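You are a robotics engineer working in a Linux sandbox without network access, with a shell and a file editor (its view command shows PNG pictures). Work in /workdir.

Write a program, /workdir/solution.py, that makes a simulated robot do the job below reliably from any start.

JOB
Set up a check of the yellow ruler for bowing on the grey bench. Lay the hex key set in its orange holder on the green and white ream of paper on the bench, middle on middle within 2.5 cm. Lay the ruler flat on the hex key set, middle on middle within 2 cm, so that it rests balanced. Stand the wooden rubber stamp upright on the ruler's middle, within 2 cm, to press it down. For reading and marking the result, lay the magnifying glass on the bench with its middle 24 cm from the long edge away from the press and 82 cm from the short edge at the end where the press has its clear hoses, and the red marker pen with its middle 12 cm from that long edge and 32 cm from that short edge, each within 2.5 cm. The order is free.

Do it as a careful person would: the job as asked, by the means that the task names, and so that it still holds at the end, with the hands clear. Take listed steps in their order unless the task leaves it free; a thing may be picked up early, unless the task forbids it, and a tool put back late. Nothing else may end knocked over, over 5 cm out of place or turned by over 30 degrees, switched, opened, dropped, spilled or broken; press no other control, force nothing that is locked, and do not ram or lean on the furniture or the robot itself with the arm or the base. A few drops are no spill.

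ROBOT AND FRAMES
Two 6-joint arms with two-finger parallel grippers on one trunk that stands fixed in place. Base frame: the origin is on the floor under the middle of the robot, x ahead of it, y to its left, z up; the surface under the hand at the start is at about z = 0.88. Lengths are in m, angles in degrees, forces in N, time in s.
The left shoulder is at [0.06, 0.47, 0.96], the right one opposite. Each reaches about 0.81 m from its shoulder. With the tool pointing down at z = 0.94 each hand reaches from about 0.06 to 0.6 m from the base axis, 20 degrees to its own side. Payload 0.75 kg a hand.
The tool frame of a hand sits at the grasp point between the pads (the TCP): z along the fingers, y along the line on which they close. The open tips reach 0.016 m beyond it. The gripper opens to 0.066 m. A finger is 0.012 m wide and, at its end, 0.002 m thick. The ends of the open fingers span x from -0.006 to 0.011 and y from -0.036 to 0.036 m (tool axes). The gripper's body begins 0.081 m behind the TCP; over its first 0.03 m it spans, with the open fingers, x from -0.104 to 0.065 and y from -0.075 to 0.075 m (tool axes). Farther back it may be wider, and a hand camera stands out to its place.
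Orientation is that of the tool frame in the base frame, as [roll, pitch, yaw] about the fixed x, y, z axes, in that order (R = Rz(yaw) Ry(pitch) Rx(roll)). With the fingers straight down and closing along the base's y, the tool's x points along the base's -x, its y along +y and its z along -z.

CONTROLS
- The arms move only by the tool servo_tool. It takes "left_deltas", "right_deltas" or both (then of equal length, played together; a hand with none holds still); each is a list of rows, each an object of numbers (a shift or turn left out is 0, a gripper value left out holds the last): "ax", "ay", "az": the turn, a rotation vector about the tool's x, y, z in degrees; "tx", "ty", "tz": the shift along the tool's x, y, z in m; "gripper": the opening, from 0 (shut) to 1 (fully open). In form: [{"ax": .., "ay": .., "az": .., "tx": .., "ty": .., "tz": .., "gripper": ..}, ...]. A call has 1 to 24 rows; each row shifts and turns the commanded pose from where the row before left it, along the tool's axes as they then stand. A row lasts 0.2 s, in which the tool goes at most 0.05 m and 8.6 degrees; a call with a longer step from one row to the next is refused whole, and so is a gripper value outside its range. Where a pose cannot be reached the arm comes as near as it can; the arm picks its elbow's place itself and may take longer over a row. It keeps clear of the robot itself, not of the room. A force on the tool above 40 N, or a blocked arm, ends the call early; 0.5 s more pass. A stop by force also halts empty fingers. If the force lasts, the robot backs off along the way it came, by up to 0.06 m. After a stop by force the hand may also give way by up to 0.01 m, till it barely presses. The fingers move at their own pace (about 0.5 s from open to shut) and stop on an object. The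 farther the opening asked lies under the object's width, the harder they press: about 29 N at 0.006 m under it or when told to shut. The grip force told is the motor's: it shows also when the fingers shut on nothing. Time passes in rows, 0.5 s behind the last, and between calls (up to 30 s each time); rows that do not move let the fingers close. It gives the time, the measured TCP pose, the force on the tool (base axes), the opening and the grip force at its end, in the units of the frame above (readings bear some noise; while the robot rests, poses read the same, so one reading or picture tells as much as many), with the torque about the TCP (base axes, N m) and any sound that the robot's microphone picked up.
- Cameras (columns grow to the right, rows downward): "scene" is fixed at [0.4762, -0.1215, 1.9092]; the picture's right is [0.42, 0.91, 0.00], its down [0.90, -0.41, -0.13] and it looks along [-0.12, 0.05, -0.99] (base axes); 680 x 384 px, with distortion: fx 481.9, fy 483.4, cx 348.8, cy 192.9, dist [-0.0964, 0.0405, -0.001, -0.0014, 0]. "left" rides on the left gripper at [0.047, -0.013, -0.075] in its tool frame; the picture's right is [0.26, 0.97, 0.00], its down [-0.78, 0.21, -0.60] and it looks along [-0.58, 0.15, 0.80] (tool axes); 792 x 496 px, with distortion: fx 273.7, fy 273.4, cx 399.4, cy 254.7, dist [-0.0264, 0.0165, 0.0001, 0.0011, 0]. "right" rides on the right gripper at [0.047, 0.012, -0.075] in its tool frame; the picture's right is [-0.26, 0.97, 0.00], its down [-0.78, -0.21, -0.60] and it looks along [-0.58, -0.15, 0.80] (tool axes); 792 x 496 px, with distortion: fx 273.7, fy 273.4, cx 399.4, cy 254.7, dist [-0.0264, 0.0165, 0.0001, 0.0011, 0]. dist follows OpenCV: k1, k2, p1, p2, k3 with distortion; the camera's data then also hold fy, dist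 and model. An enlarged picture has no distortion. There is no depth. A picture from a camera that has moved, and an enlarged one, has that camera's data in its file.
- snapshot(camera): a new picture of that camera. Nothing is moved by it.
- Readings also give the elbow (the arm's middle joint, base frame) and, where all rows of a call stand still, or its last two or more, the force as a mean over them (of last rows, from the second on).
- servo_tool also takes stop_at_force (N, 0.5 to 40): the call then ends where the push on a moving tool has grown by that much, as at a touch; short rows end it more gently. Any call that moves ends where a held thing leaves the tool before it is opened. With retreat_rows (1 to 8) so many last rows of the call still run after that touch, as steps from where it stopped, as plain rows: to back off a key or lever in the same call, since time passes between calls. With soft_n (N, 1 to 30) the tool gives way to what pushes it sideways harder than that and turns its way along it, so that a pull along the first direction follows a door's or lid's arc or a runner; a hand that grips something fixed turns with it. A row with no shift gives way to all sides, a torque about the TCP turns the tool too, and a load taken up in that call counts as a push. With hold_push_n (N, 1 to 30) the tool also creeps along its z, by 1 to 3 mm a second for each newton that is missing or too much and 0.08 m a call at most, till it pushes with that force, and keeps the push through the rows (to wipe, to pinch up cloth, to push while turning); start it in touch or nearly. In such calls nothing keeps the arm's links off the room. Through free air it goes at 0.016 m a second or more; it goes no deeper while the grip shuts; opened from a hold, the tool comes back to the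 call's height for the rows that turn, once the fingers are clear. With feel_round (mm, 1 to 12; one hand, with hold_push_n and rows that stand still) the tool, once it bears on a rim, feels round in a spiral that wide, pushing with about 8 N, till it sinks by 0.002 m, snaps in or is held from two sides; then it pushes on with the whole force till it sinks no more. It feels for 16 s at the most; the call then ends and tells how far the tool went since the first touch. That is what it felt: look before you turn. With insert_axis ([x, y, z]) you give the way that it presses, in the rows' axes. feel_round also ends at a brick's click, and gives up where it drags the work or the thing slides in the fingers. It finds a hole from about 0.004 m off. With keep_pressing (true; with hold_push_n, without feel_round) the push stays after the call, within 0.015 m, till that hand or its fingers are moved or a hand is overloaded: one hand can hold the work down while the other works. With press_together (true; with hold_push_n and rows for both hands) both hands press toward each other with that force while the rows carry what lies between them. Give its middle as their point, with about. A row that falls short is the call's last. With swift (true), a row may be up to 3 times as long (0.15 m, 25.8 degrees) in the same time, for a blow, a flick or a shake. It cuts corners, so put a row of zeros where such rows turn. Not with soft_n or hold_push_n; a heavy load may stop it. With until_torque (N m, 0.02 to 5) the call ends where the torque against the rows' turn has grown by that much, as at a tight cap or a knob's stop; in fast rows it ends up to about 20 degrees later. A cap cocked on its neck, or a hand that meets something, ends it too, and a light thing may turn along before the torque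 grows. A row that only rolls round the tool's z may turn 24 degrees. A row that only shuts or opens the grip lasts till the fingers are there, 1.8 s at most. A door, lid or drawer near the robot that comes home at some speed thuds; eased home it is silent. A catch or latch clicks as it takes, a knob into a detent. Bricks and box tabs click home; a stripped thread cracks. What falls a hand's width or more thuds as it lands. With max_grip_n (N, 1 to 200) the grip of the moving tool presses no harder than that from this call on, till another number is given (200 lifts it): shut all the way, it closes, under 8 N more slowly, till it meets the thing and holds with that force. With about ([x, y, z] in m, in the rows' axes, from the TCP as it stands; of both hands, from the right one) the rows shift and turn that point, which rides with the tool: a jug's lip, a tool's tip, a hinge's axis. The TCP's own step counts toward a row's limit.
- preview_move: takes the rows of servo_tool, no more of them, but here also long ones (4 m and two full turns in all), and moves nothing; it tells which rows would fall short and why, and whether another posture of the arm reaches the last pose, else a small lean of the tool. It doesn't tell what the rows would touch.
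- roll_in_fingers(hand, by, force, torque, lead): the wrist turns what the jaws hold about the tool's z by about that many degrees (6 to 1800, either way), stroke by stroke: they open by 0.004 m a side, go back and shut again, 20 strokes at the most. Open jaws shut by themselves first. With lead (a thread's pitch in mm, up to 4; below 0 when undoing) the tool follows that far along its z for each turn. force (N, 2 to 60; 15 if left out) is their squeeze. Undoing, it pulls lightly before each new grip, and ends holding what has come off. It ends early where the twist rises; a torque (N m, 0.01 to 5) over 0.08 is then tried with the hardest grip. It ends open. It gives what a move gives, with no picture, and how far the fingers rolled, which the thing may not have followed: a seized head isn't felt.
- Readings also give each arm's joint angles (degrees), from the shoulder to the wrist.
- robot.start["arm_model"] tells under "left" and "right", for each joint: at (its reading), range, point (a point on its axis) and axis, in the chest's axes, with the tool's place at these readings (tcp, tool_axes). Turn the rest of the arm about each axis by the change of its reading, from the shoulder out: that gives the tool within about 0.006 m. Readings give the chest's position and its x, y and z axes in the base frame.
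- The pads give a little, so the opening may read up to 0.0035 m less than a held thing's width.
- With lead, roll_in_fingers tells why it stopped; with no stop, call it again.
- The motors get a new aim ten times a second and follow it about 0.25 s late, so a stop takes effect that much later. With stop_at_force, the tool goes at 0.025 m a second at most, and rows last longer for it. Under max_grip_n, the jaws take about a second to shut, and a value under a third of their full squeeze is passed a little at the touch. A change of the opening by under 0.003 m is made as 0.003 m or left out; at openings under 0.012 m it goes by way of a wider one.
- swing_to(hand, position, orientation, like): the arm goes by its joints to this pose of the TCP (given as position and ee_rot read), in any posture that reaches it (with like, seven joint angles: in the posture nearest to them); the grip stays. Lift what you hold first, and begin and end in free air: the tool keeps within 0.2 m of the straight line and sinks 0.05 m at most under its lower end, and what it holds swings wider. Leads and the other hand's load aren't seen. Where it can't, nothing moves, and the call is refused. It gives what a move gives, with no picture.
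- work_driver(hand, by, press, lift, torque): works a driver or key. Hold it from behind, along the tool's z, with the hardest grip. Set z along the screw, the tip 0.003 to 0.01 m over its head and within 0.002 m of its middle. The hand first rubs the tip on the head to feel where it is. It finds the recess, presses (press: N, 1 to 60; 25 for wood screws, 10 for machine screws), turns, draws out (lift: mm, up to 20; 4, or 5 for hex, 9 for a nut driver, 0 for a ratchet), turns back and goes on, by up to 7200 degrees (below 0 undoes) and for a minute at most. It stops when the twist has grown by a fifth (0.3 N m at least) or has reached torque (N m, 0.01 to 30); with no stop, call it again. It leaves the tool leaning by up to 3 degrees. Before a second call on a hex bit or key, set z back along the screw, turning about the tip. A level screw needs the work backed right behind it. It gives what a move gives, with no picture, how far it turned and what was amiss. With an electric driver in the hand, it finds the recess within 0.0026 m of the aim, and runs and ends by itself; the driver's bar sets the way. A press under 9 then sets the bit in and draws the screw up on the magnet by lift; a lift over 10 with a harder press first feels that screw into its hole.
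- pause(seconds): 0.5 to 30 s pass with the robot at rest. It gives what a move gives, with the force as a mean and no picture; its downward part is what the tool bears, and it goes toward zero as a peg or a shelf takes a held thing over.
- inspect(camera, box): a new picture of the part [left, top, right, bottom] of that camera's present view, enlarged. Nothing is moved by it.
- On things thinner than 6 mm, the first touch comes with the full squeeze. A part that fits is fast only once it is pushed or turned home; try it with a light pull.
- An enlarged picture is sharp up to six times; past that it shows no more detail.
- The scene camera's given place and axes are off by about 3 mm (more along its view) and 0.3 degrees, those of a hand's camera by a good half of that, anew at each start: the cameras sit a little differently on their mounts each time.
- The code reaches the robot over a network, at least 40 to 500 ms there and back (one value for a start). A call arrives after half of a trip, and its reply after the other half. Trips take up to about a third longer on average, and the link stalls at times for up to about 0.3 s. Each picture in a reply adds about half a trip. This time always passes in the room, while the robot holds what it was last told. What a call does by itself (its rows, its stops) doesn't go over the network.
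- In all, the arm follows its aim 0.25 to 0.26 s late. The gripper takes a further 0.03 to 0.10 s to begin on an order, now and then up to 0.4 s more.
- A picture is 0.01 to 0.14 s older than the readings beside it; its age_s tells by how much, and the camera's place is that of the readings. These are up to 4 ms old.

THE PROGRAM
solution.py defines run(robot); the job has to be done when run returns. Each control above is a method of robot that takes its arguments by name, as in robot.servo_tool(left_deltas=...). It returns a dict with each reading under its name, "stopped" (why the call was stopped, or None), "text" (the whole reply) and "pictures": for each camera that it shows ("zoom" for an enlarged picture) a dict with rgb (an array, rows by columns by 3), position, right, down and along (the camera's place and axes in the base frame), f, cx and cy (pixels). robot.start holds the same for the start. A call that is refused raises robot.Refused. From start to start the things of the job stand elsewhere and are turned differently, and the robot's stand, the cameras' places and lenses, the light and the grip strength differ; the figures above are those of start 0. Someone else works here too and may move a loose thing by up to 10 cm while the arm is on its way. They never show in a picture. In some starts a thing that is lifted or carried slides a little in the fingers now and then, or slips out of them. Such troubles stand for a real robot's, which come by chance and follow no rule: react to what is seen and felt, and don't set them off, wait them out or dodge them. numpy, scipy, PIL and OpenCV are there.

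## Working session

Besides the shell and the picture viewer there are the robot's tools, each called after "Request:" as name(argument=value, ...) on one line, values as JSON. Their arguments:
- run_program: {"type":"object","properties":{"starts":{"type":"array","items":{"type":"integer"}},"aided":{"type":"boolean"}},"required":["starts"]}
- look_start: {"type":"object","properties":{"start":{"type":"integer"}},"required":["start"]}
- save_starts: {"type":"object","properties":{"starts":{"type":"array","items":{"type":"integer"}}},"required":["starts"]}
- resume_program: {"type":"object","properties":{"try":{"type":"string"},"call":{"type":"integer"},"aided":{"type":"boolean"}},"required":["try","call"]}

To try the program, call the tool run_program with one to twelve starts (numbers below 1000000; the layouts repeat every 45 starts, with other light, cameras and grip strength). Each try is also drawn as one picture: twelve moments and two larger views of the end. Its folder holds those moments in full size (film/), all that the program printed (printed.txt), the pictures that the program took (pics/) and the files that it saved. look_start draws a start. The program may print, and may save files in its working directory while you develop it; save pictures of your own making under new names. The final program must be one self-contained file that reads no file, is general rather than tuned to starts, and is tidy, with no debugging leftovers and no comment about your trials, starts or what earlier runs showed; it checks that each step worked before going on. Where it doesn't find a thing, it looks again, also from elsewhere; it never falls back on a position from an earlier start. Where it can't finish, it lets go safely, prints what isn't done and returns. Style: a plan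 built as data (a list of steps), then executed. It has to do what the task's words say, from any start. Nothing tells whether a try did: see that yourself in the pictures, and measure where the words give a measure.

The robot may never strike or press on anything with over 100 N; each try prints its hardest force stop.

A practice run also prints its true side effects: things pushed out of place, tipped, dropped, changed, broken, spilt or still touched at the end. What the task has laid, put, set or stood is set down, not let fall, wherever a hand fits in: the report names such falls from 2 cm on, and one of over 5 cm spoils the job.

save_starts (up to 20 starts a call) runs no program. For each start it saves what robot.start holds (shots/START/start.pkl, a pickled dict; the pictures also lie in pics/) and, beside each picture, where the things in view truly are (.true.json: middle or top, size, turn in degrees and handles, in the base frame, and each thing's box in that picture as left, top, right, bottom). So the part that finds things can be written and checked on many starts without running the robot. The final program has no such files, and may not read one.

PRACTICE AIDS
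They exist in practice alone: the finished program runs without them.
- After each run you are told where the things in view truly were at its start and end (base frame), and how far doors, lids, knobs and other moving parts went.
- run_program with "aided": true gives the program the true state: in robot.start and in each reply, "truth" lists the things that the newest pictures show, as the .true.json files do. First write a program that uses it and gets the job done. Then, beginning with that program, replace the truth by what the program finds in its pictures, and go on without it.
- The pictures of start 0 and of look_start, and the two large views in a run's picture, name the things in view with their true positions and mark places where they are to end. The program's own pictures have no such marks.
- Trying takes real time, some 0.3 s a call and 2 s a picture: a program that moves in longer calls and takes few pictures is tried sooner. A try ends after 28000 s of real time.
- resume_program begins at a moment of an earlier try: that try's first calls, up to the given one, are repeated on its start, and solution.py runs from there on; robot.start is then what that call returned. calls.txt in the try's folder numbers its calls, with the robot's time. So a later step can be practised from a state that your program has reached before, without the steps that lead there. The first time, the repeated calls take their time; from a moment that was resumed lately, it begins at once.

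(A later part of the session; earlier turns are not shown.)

```bash
cd /workdir && cat src/e_arm.py
```

```text
# ---------------------------------------------------------------------------------------- arms

UPPER_ARM, FOREARM, HAND, CRANK = 0.30594, 0.3, 0.1997, np.arctan2(0.06, 0.3)
JOINT_RANGE = DEG * np.array([(-170, -100, 35, -160, 14, -168), (170, 66, 165, 160, 121, 168)])
FRICTION_LAG = DEG * np.array([0.12, 0.5, 0.38, 0.08, 0.17, 0.13])
FRICTION_PER_TORQUE = DEG * np.array([0, 0.07, 0, 0, 0, 0])
SAG_PER_TORQUE = DEG * np.array([0, 0.185, 0.095, 0.8, 0.6, 0])
# Expected sizes of what sets the true tool apart from its readings: joint offsets, flex under the arm's weight,
# a twist of the hand, a shift of the shoulder, and a rest that holds only near the posture where it was seen.
ERROR_SIZES = np.r_[[2.2 * DEG] * 6, DEG * np.array([0.1, 0.5, 1.0, 1.0]), [0.003] * 3, [0.4 * DEG] * 3,
                    [0.007] * 3, [0.0025] * 3, [0.4 * DEG] * 3]


def tool_turn(yaw, lean):
    """Fingers down, then leaning forward by lean, then turned about the vertical by yaw."""
    return turn_about(2, yaw) @ turn_about(1, np.pi - lean)


def in_range(joints):
    return ((joints > JOINT_RANGE[0]) & (joints < JOINT_RANGE[1])).all(-1)


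class Kinematics:
    """One arm's geometry, and what has been learnt of its errors.  Joints are always as they are read."""

    def __init__(self, side):
        self.shoulder = np.array([0.06, 0.47 * side, 0.96])
        self.errors, self.spread = np.zeros(len(ERROR_SIZES)), np.diag(ERROR_SIZES ** 2)
        self.seen_at, self.calibrated = np.zeros(6), False

    def chain(self, joints):
        """The tool's pose as it is read, each joint's axis, and a point on each axis."""
        turn, lift, bend, roll, pitch, spin = np.moveaxis(joints, -1, 0)
        base = turn_about(2, turn)
        elbow = self.shoulder + UPPER_ARM * (base @ turn_about(1, lift + CRANK))[..., 2]
        forearm = base @ turn_about(1, lift + bend) @ turn_about(2, roll)
        wrist = elbow + FOREARM * forearm[..., 2]
        tool = forearm @ turn_about(1, pitch) @ turn_about(2, spin)
        shoulder = np.broadcast_to(self.shoulder, elbow.shape)
        axes = np.stack([base[..., 2], base[..., 1], base[..., 1], forearm[..., 2], forearm[..., 1], tool[..., 2]], -2)
        return (pose_of(wrist + HAND * tool[..., 2], tool), axes,
                np.stack([shoulder, shoulder, elbow, wrist, wrist, wrist], -2))

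    def solve(self, pose):
        """The joints at which the tool is read at this pose; the elbow comes out straight where it is too far."""
        x, y, z = np.moveaxis(pose[..., :3, 3] - HAND * pose[..., :3, 2] - self.shoulder, -1, 0)
        turn = np.arctan2(y, x)
        cosine = (x * x + y * y + z * z - UPPER_ARM ** 2 - FOREARM ** 2) / (2 * UPPER_ARM * FOREARM)
        bend = np.arccos(np.clip(cosine, -1, 1))
        lift = np.arctan2(np.hypot(x, y), z) - np.arctan2(FOREARM * np.sin(bend), UPPER_ARM + FOREARM * np.cos(bend))
        rest = turn_about(1, -lift - bend) @ turn_about(2, -turn) @ pose[..., :3, :3]
        return np.stack([turn, lift - CRANK, bend + CRANK, np.arctan2(rest[..., 1, 2], rest[..., 0, 2]),
                         np.arccos(np.clip(rest[..., 2, 2], -1, 1)), np.arctan2(rest[..., 2, 1], -rest[..., 2, 0])], -1)

    def weight_torques(self, joints):
        pose, axes, points = self.chain(joints)
        loads = [(7.8, points[..., 1:3, :].mean(-2), 2), (7.8, points[..., 2:4, :].mean(-2), 3),
                 (8.8, points[..., 3, :] + 0.08 * pose[..., :3, 2], 6)]
        return sum((axes * np.cross(centre[..., None, :] - points, -weight * UP)).sum(-1) * (np.arange(6) < carriers)
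                   for weight, centre, carriers in loads)

    def nearness(self, joints):
        return np.exp(-np.linalg.norm(joints - self.seen_at, axis=-1) / 0.6)

    def error_effects(self, joints):
        """The tool's twist for a unit of each error."""
        pose, axes, points = self.chain(joints)
        effects = np.zeros(joints.shape[:-1] + (6, len(ERROR_SIZES)))
        effects[..., :3, :6] = np.swapaxes(np.cross(axes, pose[..., None, :3, 3] - points), -1, -2)
        effects[..., 3:, :6] = np.swapaxes(axes, -1, -2)
        effects[..., 6:10] = effects[..., 1:5] * self.weight_torques(joints)[..., None, 1:5]
        effects[..., :3, 10:13] = effects[..., 3:, 13:16] = pose[..., :3, :3]
        effects[..., :3, 16:19] = np.eye(3)
        effects[..., 19:] = np.eye(6) * self.nearness(joints)[..., None, None]
        return effects

    def true_pose(self, joints):
        return twisted(self.chain(joints)[0], self.error_effects(joints) @ self.errors)

    def joints_for(self, pose, rounds=3):
        """The joints at which the tool truly is at this pose."""
        joints = self.solve(pose)
        for _ in range(rounds):
            joints = self.solve(twisted(pose, -self.error_effects(joints) @ self.errors))
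        return joints

    def expect(self, joints, eye):
        """Readies the estimate for a look from here.  Returns how the errors move a camera at that place."""
        keep = np.r_[np.ones(19), np.full(6, self.nearness(joints))]
        self.errors, self.seen_at = keep * self.errors, joints
        self.spread = np.outer(keep, keep) * self.spread + np.diag((1.02 - keep ** 2) * (keep < 1) * ERROR_SIZES ** 2)
        lever = np.eye(6)
        lever[:3, 3:] = -cross_matrix(eye - self.chain(joints)[0][:3, 3])
        return lever @ self.error_effects(joints)

    def learn(self, effects, twist, information):
        """Takes in that the camera was fitted by this twist, with this information matrix."""
        shared = self.spread @ effects.T
        prior = effects @ shared
        self.errors = self.errors + shared @ np.linalg.solve(prior, twist)
        self.spread = self.spread - shared @ information @ np.linalg.solve(np.eye(6) + prior @ information, shared.T)
        self.calibrated = True


class Arm(Kinematics):
    """Moves one arm so that its tool truly gets where it is sent."""

    def __init__(self, robot, hand):
        side = 1 if hand == "left" else -1
        super().__init__(side)
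        self.robot, self.hand = robot, hand
        self.rest_pose = pose_of((0.10, 0.28 * side, 1.12), tool_turn(-70 * DEG * side, 0))
        self.lookouts = [pose_of((x, y * side, z), tool_turn(yaw * DEG * side, lean * DEG)) for x, y, z, yaw, lean in (
            (0.33, 0.15, 1.10, -25, -10), (0.28, 0.40, 1.14, 0, -15), (0.24, 0.10, 1.12, -60, -15))]
        self.joints = self.width = self.mount = None
        self.read(robot.start)
        self.restart_from(self.chain(self.joints)[0])

    @property
    def pose(self):
        return self.true_pose(self.joints)

    def read(self, reply):
        turn = Rotation.from_euler("xyz", reply[self.hand + "_ee_rot"], degrees=True).as_matrix()
        self.joints = self.solve(pose_of(reply[self.hand + "_position"], turn))
        self.width = reply[self.hand + "_width"]

    def restart_from(self, command):
        self.command, self.way, self.trim = command, np.zeros(6), np.zeros(6)

    def run_rows(self, rows):
        """A stop makes the arm's pose the commanded one, and the arm has sagged from that when it is read."""
        for first in range(0, len(rows), 24):
            reply = self.robot.servo_tool(**{self.hand + "_deltas": rows[first:first + 24]})
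            self.read(reply)
            if reply["stopped"]:
                self.restart_from(self.chain(self.joints - 0.65 * SAG_PER_TORQUE * self.weight_torques(self.joints))[0])
                raise Trouble(f"the {self.hand} arm {reply['stopped']}")

    def follow(self, path, speed=0.03):
        """Goes along a path of joints, by at most speed metres a row, aiming ahead of friction and weight."""
        rows, last = [], self.joints
        for joints in path:
            self.way = np.where(np.abs(joints - last) > 0.03 * DEG, np.sign(joints - last), self.way)
            torques = self.weight_torques(joints)
            aim = (joints + (FRICTION_LAG + FRICTION_PER_TORQUE * np.abs(torques)) * self.way
                   - SAG_PER_TORQUE * torques + self.trim)
            start, twist = self.command, twist_between(self.command, self.chain(aim)[0])
            count = int(max(np.linalg.norm(twist[:3]) / speed, np.linalg.norm(twist[3:]) / (7 * DEG))) + 1
            for part in range(count):
                step = twist.reshape(2, 3) / count @ self.command[:3, :3]
                rows.append(dict(zip(("tx", "ty", "tz", "ax", "ay", "az"), map(float, (*step[0], *step[1] / DEG)))))
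                self.command = twisted(start, twist * (part + 1) / count)
            last = joints
        self.run_rows(rows + [{"tx": 0.0}])

    def line_to(self, pose, speed=0.012):
        start = self.pose
        twist = twist_between(start, pose)
        count = int(np.linalg.norm(twist[:3]) / speed) + 1
        self.follow(self.joints_for(twisted(start, np.linspace(0, twist, count + 1)[1:])))

    def sink_to(self, pose):
        """Goes down there in short stretches, so that it presses only lightly on anything that it meets."""
        start = self.pose
        twist = twist_between(start, pose)
        for part in np.linspace(0, twist, int(abs(twist[2]) / 0.009) + 2)[1:]:
            before = self.pose[2, 3]
            self.line_to(twisted(start, part))
            if self.pose[2, 3] > max(start[2, 3] + part[2] + 0.01, before - 0.003):
                raise Trouble(f"something is in the {self.hand} hand's way down")

    def settle_at(self, pose, within=0.0012):
        """Goes there, and corrects what the soft joints leave over."""
        joints = self.joints_for(pose)
        self.line_to(pose)
        for _ in range(4):
            twist = twist_between(self.pose, pose)
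            if np.linalg.norm(twist[:3] * (1, 1, 0.6)) < within and np.linalg.norm(twist[3:]) < 0.7 * DEG:
                break
            self.trim = np.clip(self.trim + 0.7 * (joints - self.joints), -0.8 * DEG, 0.8 * DEG)
            self.follow([joints])

    def lower_till_touch(self, pose, beyond):
        """Sinks in small steps toward the pose, and at most that far beyond it, till the readings stop following.
        Returns whether they did.  A touch that comes early needs more proof."""
        step, heights = 0.002, [self.pose[2, 3] - pose[2, 3]]
        for rise in np.arange(heights[0] - step, -beyond, -step):
            self.follow([self.joints_for(shifted(pose, rise * UP))])
            heights.append(self.pose[2, 3] - pose[2, 3])
            behind = heights[-1] - rise
            if (len(heights) > 2 and heights[-3] - heights[-1] < 0.8 * step
                    and behind > np.interp(heights[-1], (0.002, 0.007), (0.003, 0.009))):
                return True
        return False

    def push(self, start, shift):
        """Moves from that pose by the shift, aiming ahead by as much as the resistance calls for, within bounds."""
        length = np.linalg.norm(shift)
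        for aim in np.arange(0.004, length + 0.03, 0.004):
            self.follow([self.joints_for(shifted(start, shift * aim / length))])
            progress = (self.pose[:3, 3] - start[:3, 3]) @ shift / length
            if progress > length or aim - progress > 0.03:
                break

    def ease_off(self, rise=0.0):
        """Stops pressing: tells the tool to be where it is, or that much higher."""
        self.follow([self.joints_for(shifted(self.pose, rise * UP)) if rise else self.joints])

    def grip(self, opening):
        self.run_rows([{"gripper": float(np.clip(opening / FULL_OPENING, 0, 1))}, {"tx": 0.0}])

    def swing_to(self, pose):
        angles = Rotation.from_matrix(pose[:3, :3]).as_euler("xyz", degrees=True)
        self.read(self.robot.swing_to(hand=self.hand, position=pose[:3, 3].tolist(), orientation=angles.tolist()))
        self.restart_from(pose)

    def picture(self):
        """The hand camera's view, placed where it is thought to be, with the fingers as blockers."""
        view = View(self.robot.snapshot(camera=self.hand)["pictures"][self.hand])
        if self.mount is None:
            view.pose = inverse(self.chain(self.joints)[0]) @ view.pose
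            self.mount = self.measure_mount(view)
        view.pose = self.pose @ self.mount
        view.blockers = [Thing(Shape((0, 0, 0), fingers(FINGER_BULK, self.width, 0.003)), self.pose)]
        return view

    def measure_mount(self, view):
        """The camera's true pose on the hand, from how it sees the fingertips; the view is in the tool frame."""
        view.grey = np.full(3, np.percentile(view.image.mean(-1), 65))
        tips = Thing(Shape((0.1, 0, 0), fingers(FINGER_AS_SEEN[:2], self.width, tint="dark")
                           + fingers(FINGER_AS_SEEN[1:], self.width)), np.eye(4))
        share = fit_thing(view, tips, [], np.diag([0.0017] * 3 + [0] * 3) ** 2, 16)
        return inverse(tips.pose) @ view.pose if share > 0.6 else view.pose

    def bulk(self):
        """The hand and the forearm, roughly, for what they hide from the scene camera."""
        elbow, wrist = self.chain(self.joints)[2][2:4]
        box = grid((-0.05, 0.05), (-0.05, 0.05), (-0.05, 0.05))
        hand = apply(self.pose, np.vstack([1.15 * HAND_POINTS, finger_points(FULL_OPENING)]))
        return Thing(Shape((0, 0, 0), [Solid(hand), Solid(np.vstack([box + elbow, box + wrist])),
                                       Solid(np.vstack([box + elbow, box + self.shoulder]))]), np.eye(4))
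```

```bash
cd /workdir && cat src/f_planner.py
```

```text
# ------------------------------------------------------------------------------------- planning

# How each thing is taken across its long side: its width there, the height of the pinch above its middle, how
# far the tips reach below the pinch, places along it, how far from the best one (the first) is still good, and
# by how many degrees the hand may be rolled about it to keep off a neighbour.
Grip = namedtuple("Grip", "width height depths places leeway rolls")
GRIPS = {
    HEX: Grip(0.036, 0.005, (0.009, 0.002), (0, -0.015, 0.015, -0.03, 0.03, -0.042, 0.042), 0.025, (0, -11, 11)),
    RULER: Grip(0.034, 0.0, (0.0015,), (0, *(0.015 * k for k in range(-9, 10) if k)), 0.035, (0,)),
    STAMP: Grip(0.031, 0.024, (0.011,), (0,), 1.0, (0,)),
    GLASS: Grip(0.018, 0.0, (0.009,), (0.008, 0.02, 0.03), 0.02, (0,)),
    MARKER: Grip(0.018, 0.0, (0.009,), (0, -0.03, 0.02, 0.035, -0.045, 0.05, -0.058, 0.06), 0.045, (0, -20, 20)),
}
HAND_POINTS = np.vstack([
    grid((-0.025, 0.025), np.linspace(-0.075, 0.075, 7), [-0.081]),
    grid((0.033, 0.062), (-0.028, 0, 0.028), (-0.06, -0.085)), grid([0.065], (-0.028, 0.028), [-0.11]),
    grid((-0.065, -0.104), (-0.03, 0, 0.03), [-0.081]), grid((-0.05, 0.05), (-0.04, 0.04), (-0.15, -0.2))])
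# A move brings a thing to its end pose, with the tool at the grasp (a pose in the thing's frame).  It carries
# the thing, or slides it with the shut fingertips.
Move = namedtuple("Move", "cost arm name grasp end slides", defaults=[False])
NO_MOVE = Move(np.inf, None, None, None, None)


def finger_points(opening):
    profile = np.array(FINGER_BULK)
    back = np.array([0, 0.008, 0.016, 0.025, 0.035, 0.045, 0.055, 0.07])
    outer, low, high = (np.interp(back, profile[:, 0], profile[:, k]) for k in (2, 3, 4))
    return np.vstack([np.c_[x, side * (opening / 2 + outer), TIP - back] for x in (low, high) for side in (-1, 1)])


def overlap(name):
    """How far the tips reach below the thing's top."""
    return SHAPES[name].size[2] / 2 - GRIPS[name].height + GRIPS[name].depths[0]


def excess(value, scale):
    return (np.maximum(value, 0) / scale) ** 2


def room(points, things):
    """For each row of points, how far they stay from the things."""
    least = np.full(points.shape[:-2], 0.04)
    for thing in things:
        least = np.minimum(least, thing.distance(points).min(-1))
    return least


def room_beside(points, levels, things):
    """The same, for just those things that rise above each row's level."""
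    least = np.full(len(points), 0.04)
    for thing in things:
        beside = thing.top() > levels + 0.002
        least[beside] = np.minimum(least[beside], room(points[beside], [thing]))
    return least


def cheapest(moves):
    """NO_MOVE if none is possible."""
    return min([NO_MOVE, *moves], key=lambda move: move.cost)


def grasps_of(name, pose=np.eye(4)):
    """Poses of the tool in the thing's frame that come from above when it lies like that, and a cost for each.
    The stamp is taken by its knob, which is the same from all sides."""
    grip, thing = GRIPS[name], Thing(SHAPES[name], pose)
    turns, leans = (np.arange(0, 360, 15), 105) if name == STAMP else ((0, 180), 45)
    place, depth, turn, lean, roll = grid(grip.places, grip.depths, turns, np.arange(-leans, leans + 1, 7.5), grip.rolls).T
    turn, lean, roll = turn * DEG, lean * DEG, roll * DEG
    costs = ((place - grip.places[0]) / grip.leeway) ** 2 + 1.0 * (depth < grip.depths[0])
    depth = np.minimum(depth, thing.shape.size[2] / 2 + grip.height - (grip.width / 2 + 0.005) * np.abs(np.sin(roll)))
    slant = lean * (name != STAMP)
    corner = np.maximum(0.006 - depth / 2, 0) * np.clip(slant / (15 * DEG), -1, 1)
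    back = (depth - (0.006 - np.abs(corner)) * np.abs(np.sin(slant))) / np.cos(slant)
    pinch = np.c_[0.002 + corner, 0 * back, TIP - back]
    grasps = (pose_of(np.c_[place, 0 * place, 0 * place + grip.height], turn_about(0, roll) @ tool_turn(turn, lean))
              @ pose_of(-pinch))
    tools = pose @ grasps
    usable = ((room(apply(tools, HAND_POINTS), [thing]) > 0.004) & (tools[:, 2, 2] < -np.cos(66 * DEG))
              & (np.abs(tools[:, 2, 1]) < 0.5)
              & (apply(tools, finger_points(grip.width + 0.006))[..., 2].min(1) > thing.bottom() - 0.0015))
    return grasps[usable], costs[usable]


def presses_on(thing, name):
    """Poses of the shut tool in the thing's frame, with the tips on its top."""
    spot = apply(thing.pose, np.array([(0, 0, -0.029) if name == STAMP else (GRIPS[name].places[0], 0, 0)]))
    yaw, lean = DEG * grid(np.arange(0, 360, 20), (-25, 0, 20, 35)).T
    return inverse(thing.pose) @ tips_at((*spot[0, :2], thing.surface(spot)[0]), tool_turn(yaw, lean))


def tips_at(point, turn):
    return pose_of(point, turn) @ pose_of((-0.002, 0, -TIP))


def finger_room(tools, opening, levels, obstacles):
    """Room beside the fingers, which work on a thing whose underside is at those levels."""
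    points = apply(tools, finger_points(opening))
    return room_beside(points, np.maximum(levels, points[..., 2].min(-1) - 0.004), obstacles)


def borne(tools, levels, obstacles):
    """Whether the support at those levels reaches under the fingertips, so that touching it can be felt."""
    tips = apply(tools, TIP * UP[None])
    tips[:, 0, 2] = levels - 0.002
    return (levels < BENCH_Z + 0.003) | (room(tips, obstacles) < 0.014)


def hand_room(arm, tools, joints, obstacles):
    """Room round the hand's body and the forearm."""
    elbow, wrist = np.moveaxis(arm.chain(joints)[2][..., 2:4, :], -2, 0)
    forearm = np.moveaxis(np.linspace(elbow, wrist, 7), 0, -2) - 0.04 * UP
    points = np.concatenate([apply(tools, HAND_POINTS), forearm], -2)
    return np.minimum(room(points, obstacles), points[..., 2].min(-1) - BENCH_Z)


def hold_costs(arm, name, grasps, poses, obstacles, laying=False, shut=False):
    """How awkward each grasp (rows) is with the thing at each pose (columns); infinite where it won't do.
    A large table is worked out in parts, which spares memory."""
    if len(grasps) > 1 and len(grasps) * len(poses) > 2000:
        return np.vstack([hold_costs(arm, name, part, poses, obstacles, laying, shut)
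                          for part in np.array_split(grasps, 2)])
    tools = poses[None] @ grasps[:, None]
    costs = np.full(tools.shape[:2], np.inf)
    wrists = tools[..., :3, 3] - HAND * tools[..., :3, 2]
    near = (np.linalg.norm(wrists - arm.shoulder, axis=-1) < UPPER_ARM + FOREARM + 0.02) & (tools[..., 2, 2] < -0.4)
    near[near] = (np.abs(arm.solve(tools[near]) - JOINT_RANGE.mean(0)) < np.ptp(JOINT_RANGE, axis=0) / 2 + 0.3).all(-1)
    if not near.any():
        return costs
    rises = (0, 0.015 + (0 if shut else overlap(name)))
    joints, above = (arm.joints_for(shifted(tools[near], rise * UP), 1) for rise in rises)
    reached = in_range(joints) & in_range(above)
    near[near], joints, above = reached, joints[reached], above[reached]
    tools, levels = tools[near], np.broadcast_to(apply(poses, SHAPES[name].corners)[..., 2].min(-1), near.shape)[near]
    beside = finger_room(tools, 0 if shut else GRIPS[name].width, levels, obstacles)
    body = hand_room(arm, tools, joints, obstacles)
    lean = np.arctan2(-tools[:, 2, 0], -tools[:, 2, 2])
    cost = (excess(56 * DEG - above[:, 2], 12 * DEG) + excess(30 * DEG - joints[:, 4], 15 * DEG)
            + 0.5 * (joints[:, 3] / (70 * DEG)) ** 2 + 0.5 * (joints[:, 5] / (120 * DEG)) ** 2
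            + 0.3 * (lean / (45 * DEG)) ** 2 + excess(-lean, 55 * DEG) + 1.5 * (np.abs(tools[:, 2, 1]) > 0.1)
            + excess(0.02 - beside, 0.007) + excess(0.025 - body, 0.012))
    usable = (beside > 0.004) & (body > 0.005) & (borne(tools, levels, obstacles) | (not laying))
    costs[near] = np.where(usable, cost, np.inf)
    return costs


def lying_costs(name, poses, obstacles):
    """How tight it is for the thing at each pose."""
    points = apply(poses, SHAPES[name].skin)
    least = room_beside(points, points[..., 2].min(-1), obstacles)
    return np.where(least > 0.003, excess(0.016 - least, 0.007), np.inf)


def best_move(name, takings, ends, end_costs, obstacles):
    """The best move to any of the ends, and the least cost for each.  takings lists arms with their grasps
    and what each costs to take."""
    moves, least, usable = [], np.full(len(ends), np.inf), np.isfinite(end_costs)
    for arm, grasps, taking in takings:
        rows = np.argsort(taking)[:min(150 + 15000 // len(ends), np.isfinite(taking).sum())]
        if len(rows) and usable.any():
            costs = (taking[rows, None] + end_costs[usable]
                     + hold_costs(arm, name, grasps[rows], ends[usable], obstacles, laying=True))
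            row, column = np.unravel_index(costs.argmin(), costs.shape)
            moves.append(Move(costs.min(), arm, name, grasps[rows[row]], ends[usable][column]))
            least[usable] = np.minimum(least[usable], costs.min(0))
    return cheapest(moves), least


def onward_costs(arms, name, starts, obstacles, ends=None, end_costs=None):
    """For each start (all in one rest), the cost of taking the thing and, if ends are given, of laying it at one."""
    grasps, grasp_costs = grasps_of(name, starts[0])
    best = np.full(len(starts), np.inf)
    for arm in arms:
        costs, rows = grasp_costs, np.arange(len(grasps))
        if ends is not None:
            usable = np.isfinite(end_costs)
            laying = hold_costs(arm, name, grasps, ends[usable], obstacles, laying=True) + end_costs[usable]
            costs = grasp_costs + laying.min(1, initial=np.inf)
            rows = np.argsort(costs)[:min(24, np.isfinite(costs).sum())]
        taking = costs[rows, None] + hold_costs(arm, name, grasps[rows], starts, obstacles)
        best = np.minimum(best, taking.min(0, initial=np.inf))
    return best


def route(arm, goal, load, obstacles, floor):
    """Joints along a low way to the goal, or to above it where it is tight there.  The hand and its load
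    (points in the tool frame) pass over the floor and over everything by a margin."""
    start, end = arm.joints, arm.joints_for(goal)
    count = int(max(apart(arm.pose, goal) / 0.015, np.abs(end - start).max() / (4 * DEG))) + 3
    points = np.vstack([load, HAND_POINTS])
    poses = arm.true_pose(np.linspace(start, end, count))
    poses[:, 2, 3] = np.linspace(arm.pose[2, 3], goal[2, 3], count)
    for _ in range(120):
        spots = apply(poses, points)
        tight = np.minimum(room(spots, obstacles), spots[..., 2].min(-1) - floor) < 0.021
        far = arm.joints_for(poses, 1)[:, 2] < JOINT_RANGE[0, 2] - 2 * DEG
        if not (tight | far).any():
            break
        tight, far = (np.convolve(flags, np.ones(5))[2:-2] > 0 for flags in (tight, far))
        poses[tight, 2, 3] += 0.004
        poses[far, :2, 3] += 0.005 * (arm.shoulder - poses[far, :3, 3] + HAND * poses[far, :3, 2])[:, :2]
    rise = twist_between(arm.pose, poses[0])
    rising = twisted(arm.pose, np.linspace(0, rise, int(rise[2] / 0.01) + 2))[1:-1]
    path = arm.joints_for(np.array([*rising, *poses]))
    if tight.any() or np.abs(np.diff(path, axis=0)).max() > 45 * DEG:
        raise Trouble(f"there is no free way for the {arm.hand} hand")
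    return path
```

```bash
cd /workdir && cat src/g_job.py
```

```text
# ------------------------------------------------------------------------------------- the job

# A step lays a thing on another thing, or at distances from the bench's long and short edge.  It counts as
# done within the first distance (a good part of what is allowed), and may aim off by the second for room or reach.
Step = namedtuple("Step", "name onto within leeway")
PLAN = [
    Step(HEX, REAM, 0.019, 0.012),
    Step(MARKER, (0.12, 0.32), 0.021, 0.018),
    Step(RULER, HEX, 0.011, 0.0),
    Step(STAMP, RULER, 0.011, 0.0),
    Step(GLASS, (0.24, 0.82), 0.021, 0.018),
]
EASY, HARD, DETOUR = 5.0, 12.0, 4.0
MOST_TRIES, MOST_DEAD_ENDS, MOST_REAM_SHIFT = 32, 3, 0.03
OVER_LOOSE_THINGS = BENCH_Z + SHAPES[STAMP].size[2] - 0.005
YAWS = DEG * np.arange(0, 360, 10)
Load = namedtuple("Load", "arm name grasp")


def crossing_costs(ruler_yaws, hex_yaws):
    """The ruler lies safest across both rails of the key holder."""
    angle = np.abs(wrapped(ruler_yaws - hex_yaws, np.pi))
    return np.where(angle > 28 * DEG, excess(65 * DEG - angle, 22 * DEG), np.inf)


class Job:
    def __init__(self, robot):
        self.scene = Scene(robot)
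        self.arms = [Arm(robot, "left"), Arm(robot, "right")]
        self.load, self.alarms, self.failures, self.fallen = None, [], [], set()
        self.ream_shift, self.dead_ends = 0.0, 0

    # ---- seeing

    def lying_things(self):
        return [name for name in SHAPES if not (self.load and name == self.load.name)]

    def missing(self):
        return [name for name in self.lying_things() if name not in self.scene.things]

    def survey(self):
        """Brings the scene up to date, with the hand cameras too where the scene camera doesn't suffice."""
        scene = self.scene
        scene.look(self.blockers(self.load.arm) if self.load else [])
        overview = scene.view
        scene.update(self.lying_things())
        scene.measure_bench()
        if not scene.cards:
            scene.find_cards()
        for arm in self.arms if not self.load else ():
            for lookout in arm.lookouts:
                if self.missing() or scene.edges is None:
                    self.search_from(arm, lookout)
            self.park(arm)
        if scene.edges is None:
            raise Trouble("the bench's edges are not to be seen")
        if self.missing():
            print("Not to be seen: " + ", ".join(self.missing()) + ".")
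        elif not scene.clutter and not self.load:
            scene.find_clutter(overview)

    def search_from(self, arm, lookout):
        self.travel(arm, lookout)
        self.scene.take_view(self.look(arm), arm.hand)
        if arm.calibrated:
            self.scene.measure_bench()
        for name in self.missing():
            self.scene.search(name)

    def look(self, arm):
        """Matches the hand camera to the scene, where it shows enough of it, and learns the arm's errors
        from that.  Returns the view."""
        scene, view = self.scene, arm.picture()
        if self.load:
            view.blockers.append(self.held())
        view.balance(scene.on_bench, scene.others())
        effects = arm.expect(arm.joints, view.eye)
        spread, start, blockers = effects @ arm.spread @ effects.T, view.pose, view.blockers
        doubt = np.sqrt(np.trace(spread[:3, :3])) / (view.eye[2] - BENCH_Z) + np.sqrt(np.trace(spread[3:, 3:]))
        information, share = fit_camera(view, [*scene.things.values(), *scene.cards], spread,
                                        int(np.clip(2 * doubt * view.focal[0], 20, 60)))
        if share > (0.4 if arm.calibrated else 0.65):
            arm.learn(effects, twist_between(start, view.pose), information)
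        else:
            view.pose, view.blockers = start, blockers
        return view

    def calibrate(self, arm):
        for lookout in arm.lookouts:
            if not arm.calibrated:
                self.travel(arm, lookout)
                self.look(arm)
        if not arm.calibrated:
            raise Trouble(f"the {arm.hand} camera doesn't show the things where they were")

    def look_at(self, arm, name):
        """Looks from the hand, and brings that thing's pose up to date.  Returns the view."""
        view, scene = self.look(arm), self.scene
        if name and agreement(view, scene.things[name], scene.others(name)) is not None:
            thing = Thing(SHAPES[name], scene.things[name].pose)
            spread = resting_spread(0.004, 0.05) if thing.is_level() else LOOSE_SPREAD
            if fit_thing(view, thing, scene.others(name), spread, 14) > 0.4:
                scene.things[name] = thing
            else:
                self.raise_alarm(name)
        return view

    def check_scene(self, arm):
        self.scene.look(self.blockers(arm))
        for name in self.scene.things:
            if self.scene.has_moved(name):
                self.raise_alarm(name)

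    def raise_alarm(self, name):
        """The thing seems to have moved.  That is let pass only if it was found at this very place again."""
        pose = self.scene.things[name].pose
        if not any(key == name and apart(pose, earlier) < 0.006 for key, earlier in self.alarms):
            self.alarms.append((name, pose))
            self.scene.unsure.add(name)
            raise Trouble(f"the {name} is not where it was")

    def blockers(self, arm):
        return [arm.bulk(), self.held()] if self.load else [arm.bulk()]

    def held(self):
        return Thing(SHAPES[self.load.name], self.load.arm.pose @ inverse(self.load.grasp))

    def look_at_load(self, view):
        """Finds how the thing sits in the fingers now."""
        arm, name, grasp = self.load
        thing = view.blockers.pop()
        axes = np.kron(np.eye(2), arm.pose[:3, :3])
        spread = axes @ np.diag([0.008, 0.002, 0.006, 0.01, 0.08, 0.02]) ** 2 @ axes.T
        best = 0.5
        for slide, swing in ((0, 0), (0.006, 0), (0.012, 0), (0, 15), (0, -15), (0, 30), (0, -30)):
            hand = shifted(arm.pose @ pose_of(0 * UP, turn_about(1, swing * DEG)), -slide * UP)
            slid = Thing(thing.shape, hand @ inverse(grasp))
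            share = fit_thing(view, slid, [], spread, 30) if best < 0.9 else 0
            if share > best:
                best, self.load = share + 0.1, Load(arm, name, inverse(slid.pose) @ arm.pose)

    # ---- choosing

    def goal(self, step):
        """The place for the thing's middle, and the level of what it rests on there."""
        if step.onto in SHAPES:
            base = self.scene.things[step.onto]
            return base.pose[:2, 3], base.top()
        return self.scene.bench_place(*step.onto), BENCH_Z

    def is_done(self, step):
        things = self.scene.things
        if step.name not in things or step.name in self.fallen or not self.is_ready(step):
            return False
        (place, level), thing = self.goal(step), things[step.name]
        return (np.linalg.norm(thing.pose[:2, 3] - place) < step.within and abs(thing.bottom() - level) < 0.0025
                and thing.pose[2, 2] > 0.99)

    def is_ready(self, step):
        if self.scene.edges is None or (step.onto in SHAPES and step.onto not in self.scene.things):
            return False
        return all(self.is_done(earlier) for earlier in PLAN if earlier.name == step.onto)

    def penalties(self, arm, name, grasps):
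        """Grasps like one that has failed cost more."""
        return sum(2 * np.exp(-(((grasps - failed.grasp) * (2, 2, 2, 30)) ** 2).sum((1, 2)))
                   for failed in self.failures if failed.arm is arm and failed.name == name)

    def takings(self, name, obstacles):
        """Each arm with its grasps and what they cost.  Closing fingertips should not scrape over a light thing."""
        if self.load and self.load.name == name:
            return [(self.load.arm, self.load.grasp[None], np.zeros(1))]
        start = self.scene.things[name].pose
        grasps, costs = grasps_of(name, start)
        tips = apply(shifted(start @ grasps, -0.007 * UP), finger_points(GRIPS[name].width + 0.01))
        costs += HARD * (room(tips, [thing for thing in obstacles if thing.shape is not SHAPES[REAM]]) < 0.002)
        return [(arm, grasps, costs + hold_costs(arm, name, grasps, start[None], obstacles)[:, 0]
                 + self.penalties(arm, name, grasps)) for arm in self.arms]

    def ends(self, step, obstacles):
        """Poses that would fulfil the step, with their costs."""
        (x, y), level = self.goal(step)
        square = heading(self.scene.things[REAM].pose)
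        rings = [(0, 0)] + [(radius, square + angle) for radius in np.arange(0.006, step.leeway + 1e-6, 0.006)
                            for angle in np.arange(0, 2 * np.pi - 1e-6, np.pi / (4 if radius < 0.01 else 6))]
        ring, yaw = grid(np.arange(len(rings)), square + YAWS).T
        radius, angle = np.array(rings)[ring.astype(int)].T
        poses = SHAPES[step.name].lying_at(x + radius * np.cos(angle), y + radius * np.sin(angle), yaw, level)
        costs = (radius / 0.008) ** 2 + lying_costs(step.name, poses, obstacles)
        if step.name == HEX:
            costs += (crossing_costs(YAWS, yaw[:, None]) + self.ruler_costs(x, y, level)).min(1)
        elif step.name == RULER:
            costs += crossing_costs(yaw, heading(self.scene.things[HEX].pose))
        elif step.name == STAMP:
            costs += 0.6 * np.sin(yaw - heading(self.scene.things[RULER].pose)) ** 2
        return poses, costs

    def ruler_costs(self, x, y, level):
        """How much harder than at the best it will be to lay the ruler on the hex key set there, for each yaw."""
        if RULER not in self.scene.things:
            return 0 * YAWS
        _, width, height = SHAPES[HEX].size
        stand = Thing(Shape((0, 0, 0), [turned(2, [(0, width / 2), (height, width / 2)], None)]), pose_of((x, y, level)))
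        poses, obstacles = SHAPES[RULER].lying_at(x + 0 * YAWS, y, YAWS, level + height), [self.scene.things[REAM], stand]
        grasps, costs = grasps_of(RULER)
        direct, relayed = (best_move(RULER, takings, poses, 0 * YAWS, obstacles)[1] for takings in (
            self.takings(RULER, obstacles), [(arm, grasps, costs + DETOUR) for arm in self.arms]))
        costs = np.minimum(np.minimum(direct, relayed), 50)
        return costs - costs.min()

    def spare_places(self, name, rest, obstacles):
        """Free poses in that rest on the bench and on the ream, with their costs."""
        x, y, yaw = grid(np.arange(0.28, 0.62, 0.04), np.arange(-0.5, 0.51, 0.05), YAWS[::2]).T
        ream, places = self.scene.things[REAM], np.c_[x, y, 0 * x]
        on_ream = (np.abs(apply(inverse(ream.pose), places)[:, :2]) < ream.shape.size[:2] / 2 - 0.045).all(1)
        on_ream &= name not in (MARKER, GLASS)
        poses = SHAPES[name].lying_at(x, y, yaw, np.where(on_ream, ream.top(), BENCH_Z), rest)
        poses = poses[self.scene.from_edges(apply(poses, SHAPES[name].corners)).min((1, 2)) > 0.01]
        costs = lying_costs(name, poses, obstacles)
        return poses[np.isfinite(costs)], costs[np.isfinite(costs)]

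    def direct_move(self, step, obstacles):
        return best_move(step.name, self.takings(step.name, obstacles), *self.ends(step, obstacles), obstacles)[0]

    def move_aside(self, name, obstacles, onward):
        """The best move to a spare place; onward gives the later cost of each.  A toppled thing may stay so."""
        shape, moves = SHAPES[name], []
        rest = shape.rest_near(self.held().pose if self.load else self.scene.things[name].pose)
        for rest in [rest] if rest is shape.rests[0] else [shape.rests[0], rest]:
            places, costs = self.spare_places(name, rest, obstacles)
            if not len(places):
                continue
            costs += DETOUR + onward(places)
            for arm, grasps, taking in self.takings(name, obstacles):
                stretch = excess(np.linalg.norm(places[:, :3, 3] - arm.shoulder, axis=1) - 0.52, 0.07)
                likely = np.argsort(costs + stretch)[:400]
                moves.append(best_move(name, [(arm, grasps, taking)], places[likely], costs[likely], obstacles)[0])
        return cheapest(moves)

    def relay_move(self, step, obstacles):
        """A move to where the other hand, or another grasp, can take the thing on."""
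        ends = self.ends(step, obstacles)
        return self.move_aside(step.name, obstacles,
                               lambda places: onward_costs(self.arms, step.name, places, obstacles, *ends))

    def clearing_move(self, name):
        """A move that only takes the thing, or the topmost one on it, away from the others."""
        scene = self.scene
        if name in scene.things:
            name = max([name, *scene.lying_on(name)], key=lambda key: scene.things[key].pose[2, 3])
        things = [thing for key, thing in scene.things.items() if key != REAM]
        goals = np.array([self.goal(step)[0] for step in PLAN if self.is_ready(step)])

        def crowding(places):
            gaps = np.linalg.norm(places[:, None, :2, 3] - goals, axis=-1).min(1)
            return excess(0.2 - gaps, 0.04) + sum(excess(0.15 - apart(places, thing.pose), 0.04) for thing in things)

        return self.move_aside(name, scene.others(name), crowding)

    def best_slide(self, name, presses, ends, end_costs):
        obstacles, moves = self.scene.others(name), []
        poses = np.array([self.scene.things[name].pose, *ends])
        for arm in self.arms:
            costs = hold_costs(arm, name, presses, poses, obstacles, shut=True)
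            costs = (costs[:, :1] + costs[:, 1:]) / 2 + end_costs + np.reshape(self.penalties(arm, name, presses), (-1, 1))
            row, column = np.unravel_index(costs.argmin(), costs.shape)
            moves.append(Move(costs.min(), arm, name, presses[row], ends[column], slides=True))
        return cheapest(moves)

    def dragging_move(self, name):
        """A drag by the thing's top to where the fingers fit round it.  The key holder tips off its side by that."""
        scene, thing, obstacles = self.scene, self.scene.things[name], self.scene.others(name)
        on_side = name == HEX and abs(thing.pose[2, 1]) > 0.7
        turn, length = grid(DEG * np.arange(90, 450, 180 if on_side else 45), (0.03, 0.055)).T
        shifts = turn_about(2, heading(thing.pose) + turn)[..., 0] * length[:, None]
        ends = shifted(thing.pose, shifts)
        x, y = ends[:, :2, 3].T
        level = scene.support_under(name, thing.pose[:3, 3])[0]
        after = thing.shape.lying_at(x, y, heading(thing.pose), level) if on_side else np.array(
            [thing.shape.levelled(end, level) for end in ends])
        gaps = np.array([room_beside(apply(shifted(thing.pose, share * shifts), thing.shape.skin), level + 0 * x, obstacles)
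                         for share in (0, 0.3, 0.6, 1)])
        free = ((gaps.min(0) > np.minimum(gaps[0], 0.004) - 0.002) & (scene.from_edges(ends[:, :3, 3]).min(1) > 0.04)
                & [scene.support_under(name, place)[0] == level for place in ends[:, :3, 3]])
        costs = 2 * DETOUR + length / 0.03 + onward_costs(self.arms, name, after, obstacles)
        return self.best_slide(name, presses_on(thing, name), ends, np.where(free, costs, np.inf))

    def room_making_move(self, step):
        """A short push on the ream, if it leaves no room at the step's place on the bench."""
        ream = self.scene.things[REAM]
        place = apply(inverse(ream.pose), np.array([(*self.goal(step)[0], BENCH_Z)]))[0, :2]
        gaps = np.abs(place) - ream.shape.size[:2] / 2
        side = gaps.argmax()
        length = min(0.02 - gaps[side], MOST_REAM_SHIFT - self.ream_shift)
        if step.onto in SHAPES or gaps[side] > 0.01 or length < 0.008:
            return NO_MOVE
        inward = turn_about(2, side * np.pi / 2 + (place[side] > 0) * np.pi)
        along, turn, lean = grid((0, -0.03, 0.03), DEG * np.arange(-30, 31, 15), DEG * np.array([30, 40])).T
        spots = np.c_[0 * along - ream.shape.size[side] / 2 - 0.012, along, 0 * along + 0.008]
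        presses = pose_of(0 * UP, inward) @ tips_at(spots, tool_turn(turn, lean))
        return self.best_slide(REAM, presses, [ream.pose @ pose_of(length * inward[:, 0])], 0)

    def next_move(self):
        """The first open step that is easy, else the least hard way on."""
        scene = self.scene
        if REAM not in scene.things:
            raise Trouble(f"nothing can be done without the {REAM}")
        steps = [step for step in PLAN if self.is_ready(step) and not self.is_done(step)
                 and (step.name == self.load.name if self.load else step.name in scene.things)]
        free = [step for step in steps if self.load or not scene.lying_on(step.name)]
        best = cheapest([self.room_making_move(step) for step in steps if not self.load])
        if best.cost < HARD:
            return best
        for step in free:
            best = cheapest([best, self.direct_move(step, scene.others(step.name))])
            if best.cost < EASY:
                return best
        best = cheapest([best] + [self.relay_move(step, scene.others(step.name)) for step in free])
        if best.cost > HARD and not self.load:
            best = cheapest([best] + [self.dragging_move(step.name) for step in free if all(
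                costs.min(initial=np.inf) > EASY for _, _, costs in self.takings(step.name, scene.others(step.name)))])
        if best is NO_MOVE:
            best = cheapest([self.clearing_move(name) for name in self.in_the_way(steps)])
        if best is NO_MOVE:
            self.fallen.clear()
            raise Trouble("no way was found to go on")
        return best

    def in_the_way(self, steps):
        """Things without which one of the steps could be done, or a thing could at least be taken."""
        scene = self.scene
        if self.load:
            return [self.load.name]

        def helps(name, step):
            obstacles = [thing for thing in scene.others(step.name) if thing is not scene.things[name]]
            return self.direct_move(step, obstacles) is not NO_MOVE or self.relay_move(step, obstacles) is not NO_MOVE

        return [name for step in steps for name in scene.lying_on(step.name)] or [
            name for name in scene.things if name != REAM and any(name != step.name and helps(name, step) for step in steps)]

    # ---- moving

    def travel(self, arm, goal, floor=OVER_LOOSE_THINGS):
        points = finger_points(arm.width)
        if self.load:
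            points = np.vstack([points, apply(inverse(self.load.grasp), SHAPES[self.load.name].skin)])
        arm.trim = np.zeros(6)
        arm.follow(route(arm, goal, points, self.scene.others(), floor), 0.02 if self.load else 0.035)

    def park(self, arm):
        if apart(arm.chain(arm.joints)[0], arm.rest_pose) > 0.05:
            try:
                self.travel(arm, arm.rest_pose)
            except Trouble:
                arm.line_to(arm.pose @ pose_of(-0.1 * UP))
            arm.swing_to(arm.rest_pose)

    def hover(self, arm, tool):
        """Lines the hand up over that pose, at its present height if the arm reaches so far."""
        rises = np.linspace(arm.pose[2, 3] - tool[2, 3], 0, 20)
        reached = in_range(arm.joints_for(shifted(tool, rises[:, None] * UP)))
        arm.settle_at(shifted(tool, rises[reached.argmax()] * UP))

    def opening(self, name, tool):
        """Wide enough to be safe, with as much room outside the fingers as between them and the thing."""
        level = self.scene.things[name].bottom()
        gap = finger_room(tool[None], GRIPS[name].width, level, self.scene.others(name))[0] / 2
        return GRIPS[name].width + 2 * np.clip(gap, 0.0035, 0.011 if abs(tool[2, 1]) < 0.1 else 0.006)

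    def is_holding(self, within=0.007):
        return abs(self.load.arm.width - GRIPS[self.load.name].width + 0.001) < within

    def check_load(self, within=0.007):
        if not self.is_holding(within):
            raise Trouble(f"the {self.load.name} is not in the {self.load.arm.hand} hand as it should be")

    def tool_for(self, move, rise=0.0):
        return shifted(self.scene.things[move.name].pose @ move.grasp, rise * UP)

    def approach(self, move, opening, rise):
        """Brings the hand to that height over its grasp, checking on the way that all is still where it was.
        From here on the move counts as failed till it has worked."""
        arm = move.arm
        self.calibrate(arm)
        arm.grip(opening)
        for floor in (OVER_LOOSE_THINGS, BENCH_Z):
            self.travel(arm, self.tool_for(move, rise + 0.009), floor)
            self.check_scene(arm)
            self.look_at(arm, move.name)
        self.hover(arm, self.tool_for(move))
        self.failures.append(move)
        arm.sink_to(self.tool_for(move, rise))
        self.look_at(arm, move.name)
        self.hover(arm, self.tool_for(move))

    def feel_down(self, arm, tool, beyond):
        arm.sink_to(shifted(tool, 0.008 * UP))
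        self.hover(arm, tool)
        return arm.lower_till_touch(tool, beyond)

    def take(self, move):
        """The fingertips go down till they touch if they are meant to come close to the support, or if the thing
        is thin; where nothing is under a thin thing, that takes them a little past it."""
        arm, name, grasp = move.arm, move.name, move.grasp
        self.approach(move, self.opening(name, self.tool_for(move)), overlap(name) + 0.006)
        tool, thing = self.tool_for(move), self.scene.things[name]
        tips = apply(tool, finger_points(arm.width))
        gap = (tips[:, 2] - ground(tips, self.scene.others(name))).min()
        if gap > 0.003 and overlap(name) > 0.005:
            arm.sink_to(shifted(tool, 0.001 * UP))
            arm.settle_at(tool, 0.002)
        else:
            self.feel_down(arm, tool, 0.009 if gap < 0.003 else 0.006)
            arm.ease_off(0.001 * (overlap(name) > 0.005))
            if gap > 0.003:
                grasp = inverse(thing.pose) @ arm.pose
        arm.grip(0)
        self.load = Load(arm, name, grasp)
        self.check_load(0.0045)
        self.failures.pop()
        del self.scene.things[name]

    def slide(self, move):
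        """Drags a light thing by its top, or pushes the ream by its side."""
        arm, name, scene = move.arm, move.name, self.scene
        shift = (move.end - scene.things[name].pose)[:3, 3]
        self.approach(move, 0, 0.025 if name == REAM else 0.012)
        start, lead = self.tool_for(move), (name == REAM) * 0.008 * shift / np.linalg.norm(shift)
        if name == REAM:
            arm.sink_to(start)
            self.ream_shift, scene.cards = self.ream_shift + np.linalg.norm(shift), []
        elif self.feel_down(arm, start, 0.012):
            start = shifted(arm.pose, -0.004 * UP)
        else:
            raise Trouble(f"the {name} is not under the fingertips")
        scene.things[name] = Thing(SHAPES[name], move.end)
        scene.unsure.add(name)
        arm.push(start, shift + lead)
        arm.ease_off()
        arm.line_to(shifted(arm.pose, 0.02 * UP - lead))

    def lay(self, move):
        """Sets the load down till it touches, and takes the pressure off so that the opening fingers drag nothing."""
        arm, name, things = move.arm, move.name, self.scene.things
        level = Thing(SHAPES[name], move.end).bottom()
        base = next((key for key, thing in things.items() if abs(thing.top() - level) < 0.001), None)
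        relative = inverse(things[base].pose) @ move.end if base else None

        def tool(rise=0.0):
            """Where the hand is to be when the thing or the fingertips touch down, or so far above that."""
            pose = (things[base].pose @ relative if base else move.end) @ self.load.grasp
            return shifted(pose, (rise + max(0, level - apply(pose, finger_points(arm.width))[:, 2].min())) * UP)

        self.travel(arm, tool(0.02), BENCH_Z)
        self.check_scene(arm)
        for rise in (0.014, 0.008):
            self.check_load()
            self.look_at_load(self.look_at(arm, base))
            self.hover(arm, tool())
            arm.sink_to(tool(rise))
        self.hover(arm, tool())
        if not arm.lower_till_touch(tool(), 0.014):
            raise Trouble(f"the {name} doesn't touch down")
        arm.ease_off(0.0015 if name == RULER else 0.0005)
        self.check_load()
        self.fallen.discard(name)
        self.let_go(level)

    def let_go(self, level=None):
        """Opens the hand, notes the thing as lying below it (on that level, if known), and draws the fingers out."""
        (arm, name, _), held = self.load, self.held()
        level = level or self.scene.support_under(name, held.pose[:3, 3])[0]
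        self.scene.things[name] = Thing(held.shape, held.shape.levelled(held.pose, level))
        self.scene.unsure.add(name)
        self.load, arm.trim = None, np.zeros(6)
        arm.grip(min(self.opening(name, arm.pose), GRIPS[name].width + 0.012))
        arm.line_to(shifted(arm.pose, (overlap(name) + 0.01) * UP), 0.008)

    def recover(self):
        """After trouble, a hand that has lost its load opens, and one that has it leaves the scene camera's way.
        What has fallen has to be set down anew, wherever it has landed."""
        if not self.load:
            return
        arm, name, _ = self.load
        if name in self.scene.things:
            self.let_go()
        elif not self.is_holding():
            self.fallen.add(name)
            self.let_go()
        else:
            aside = (arm.pose[:3, 3] + (0.4, arm.shoulder[1], arm.pose[2, 3])) / 2
            self.travel(arm, pose_of(aside, arm.pose[:3, :3]), BENCH_Z)

    def make_move(self):
        """Looks at the bench and makes the next move.  Returns whether all was found done instead."""
        self.recover()
        for arm in self.arms:
            if not (self.load and self.load.arm is arm):
                self.park(arm)
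        self.dead_ends += 1
        self.survey()
        if all(self.is_done(step) for step in PLAN):
            return True
        move, self.dead_ends = self.next_move(), 0
        print(f"The {move.arm.hand} hand {'slides' if move.slides else 'carries'} the {move.name}.")
        if move.slides:
            self.slide(move)
        else:
            if not self.load:
                self.take(move)
            self.lay(move)
        return False

    def put_away(self):
        move = self.clearing_move(self.load.name)
        if move is not NO_MOVE:
            self.lay(move)

    def put_down_here(self):
        arm = self.load.arm
        arm.lower_till_touch(shifted(arm.pose, (BENCH_Z - self.held().bottom()) * UP), 0.01)
        self.let_go()

    def attempt(self, action, *arguments):
        try:
            return action(*arguments)
        except (Trouble, self.scene.robot.Refused, ValueError, QhullError) as trouble:
            print(f"Trouble: {trouble}.")

    def run(self):
        for arm in self.arms:
            self.attempt(arm.swing_to, arm.rest_pose)
        if any(self.attempt(self.make_move) for _ in range(MOST_TRIES) if self.dead_ends < MOST_DEAD_ENDS):
            print("All is done.")
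            return
        for action in (self.recover, self.put_away, self.put_down_here):
            if self.load:
                self.attempt(action)
        for arm in self.arms:
            self.attempt(self.park, arm)
        self.attempt(self.survey)
        print("Not done: " + (", ".join(step.name for step in PLAN if not self.is_done(step)) or "nothing") + ".")


def run(robot):
    Job(robot).run()
```

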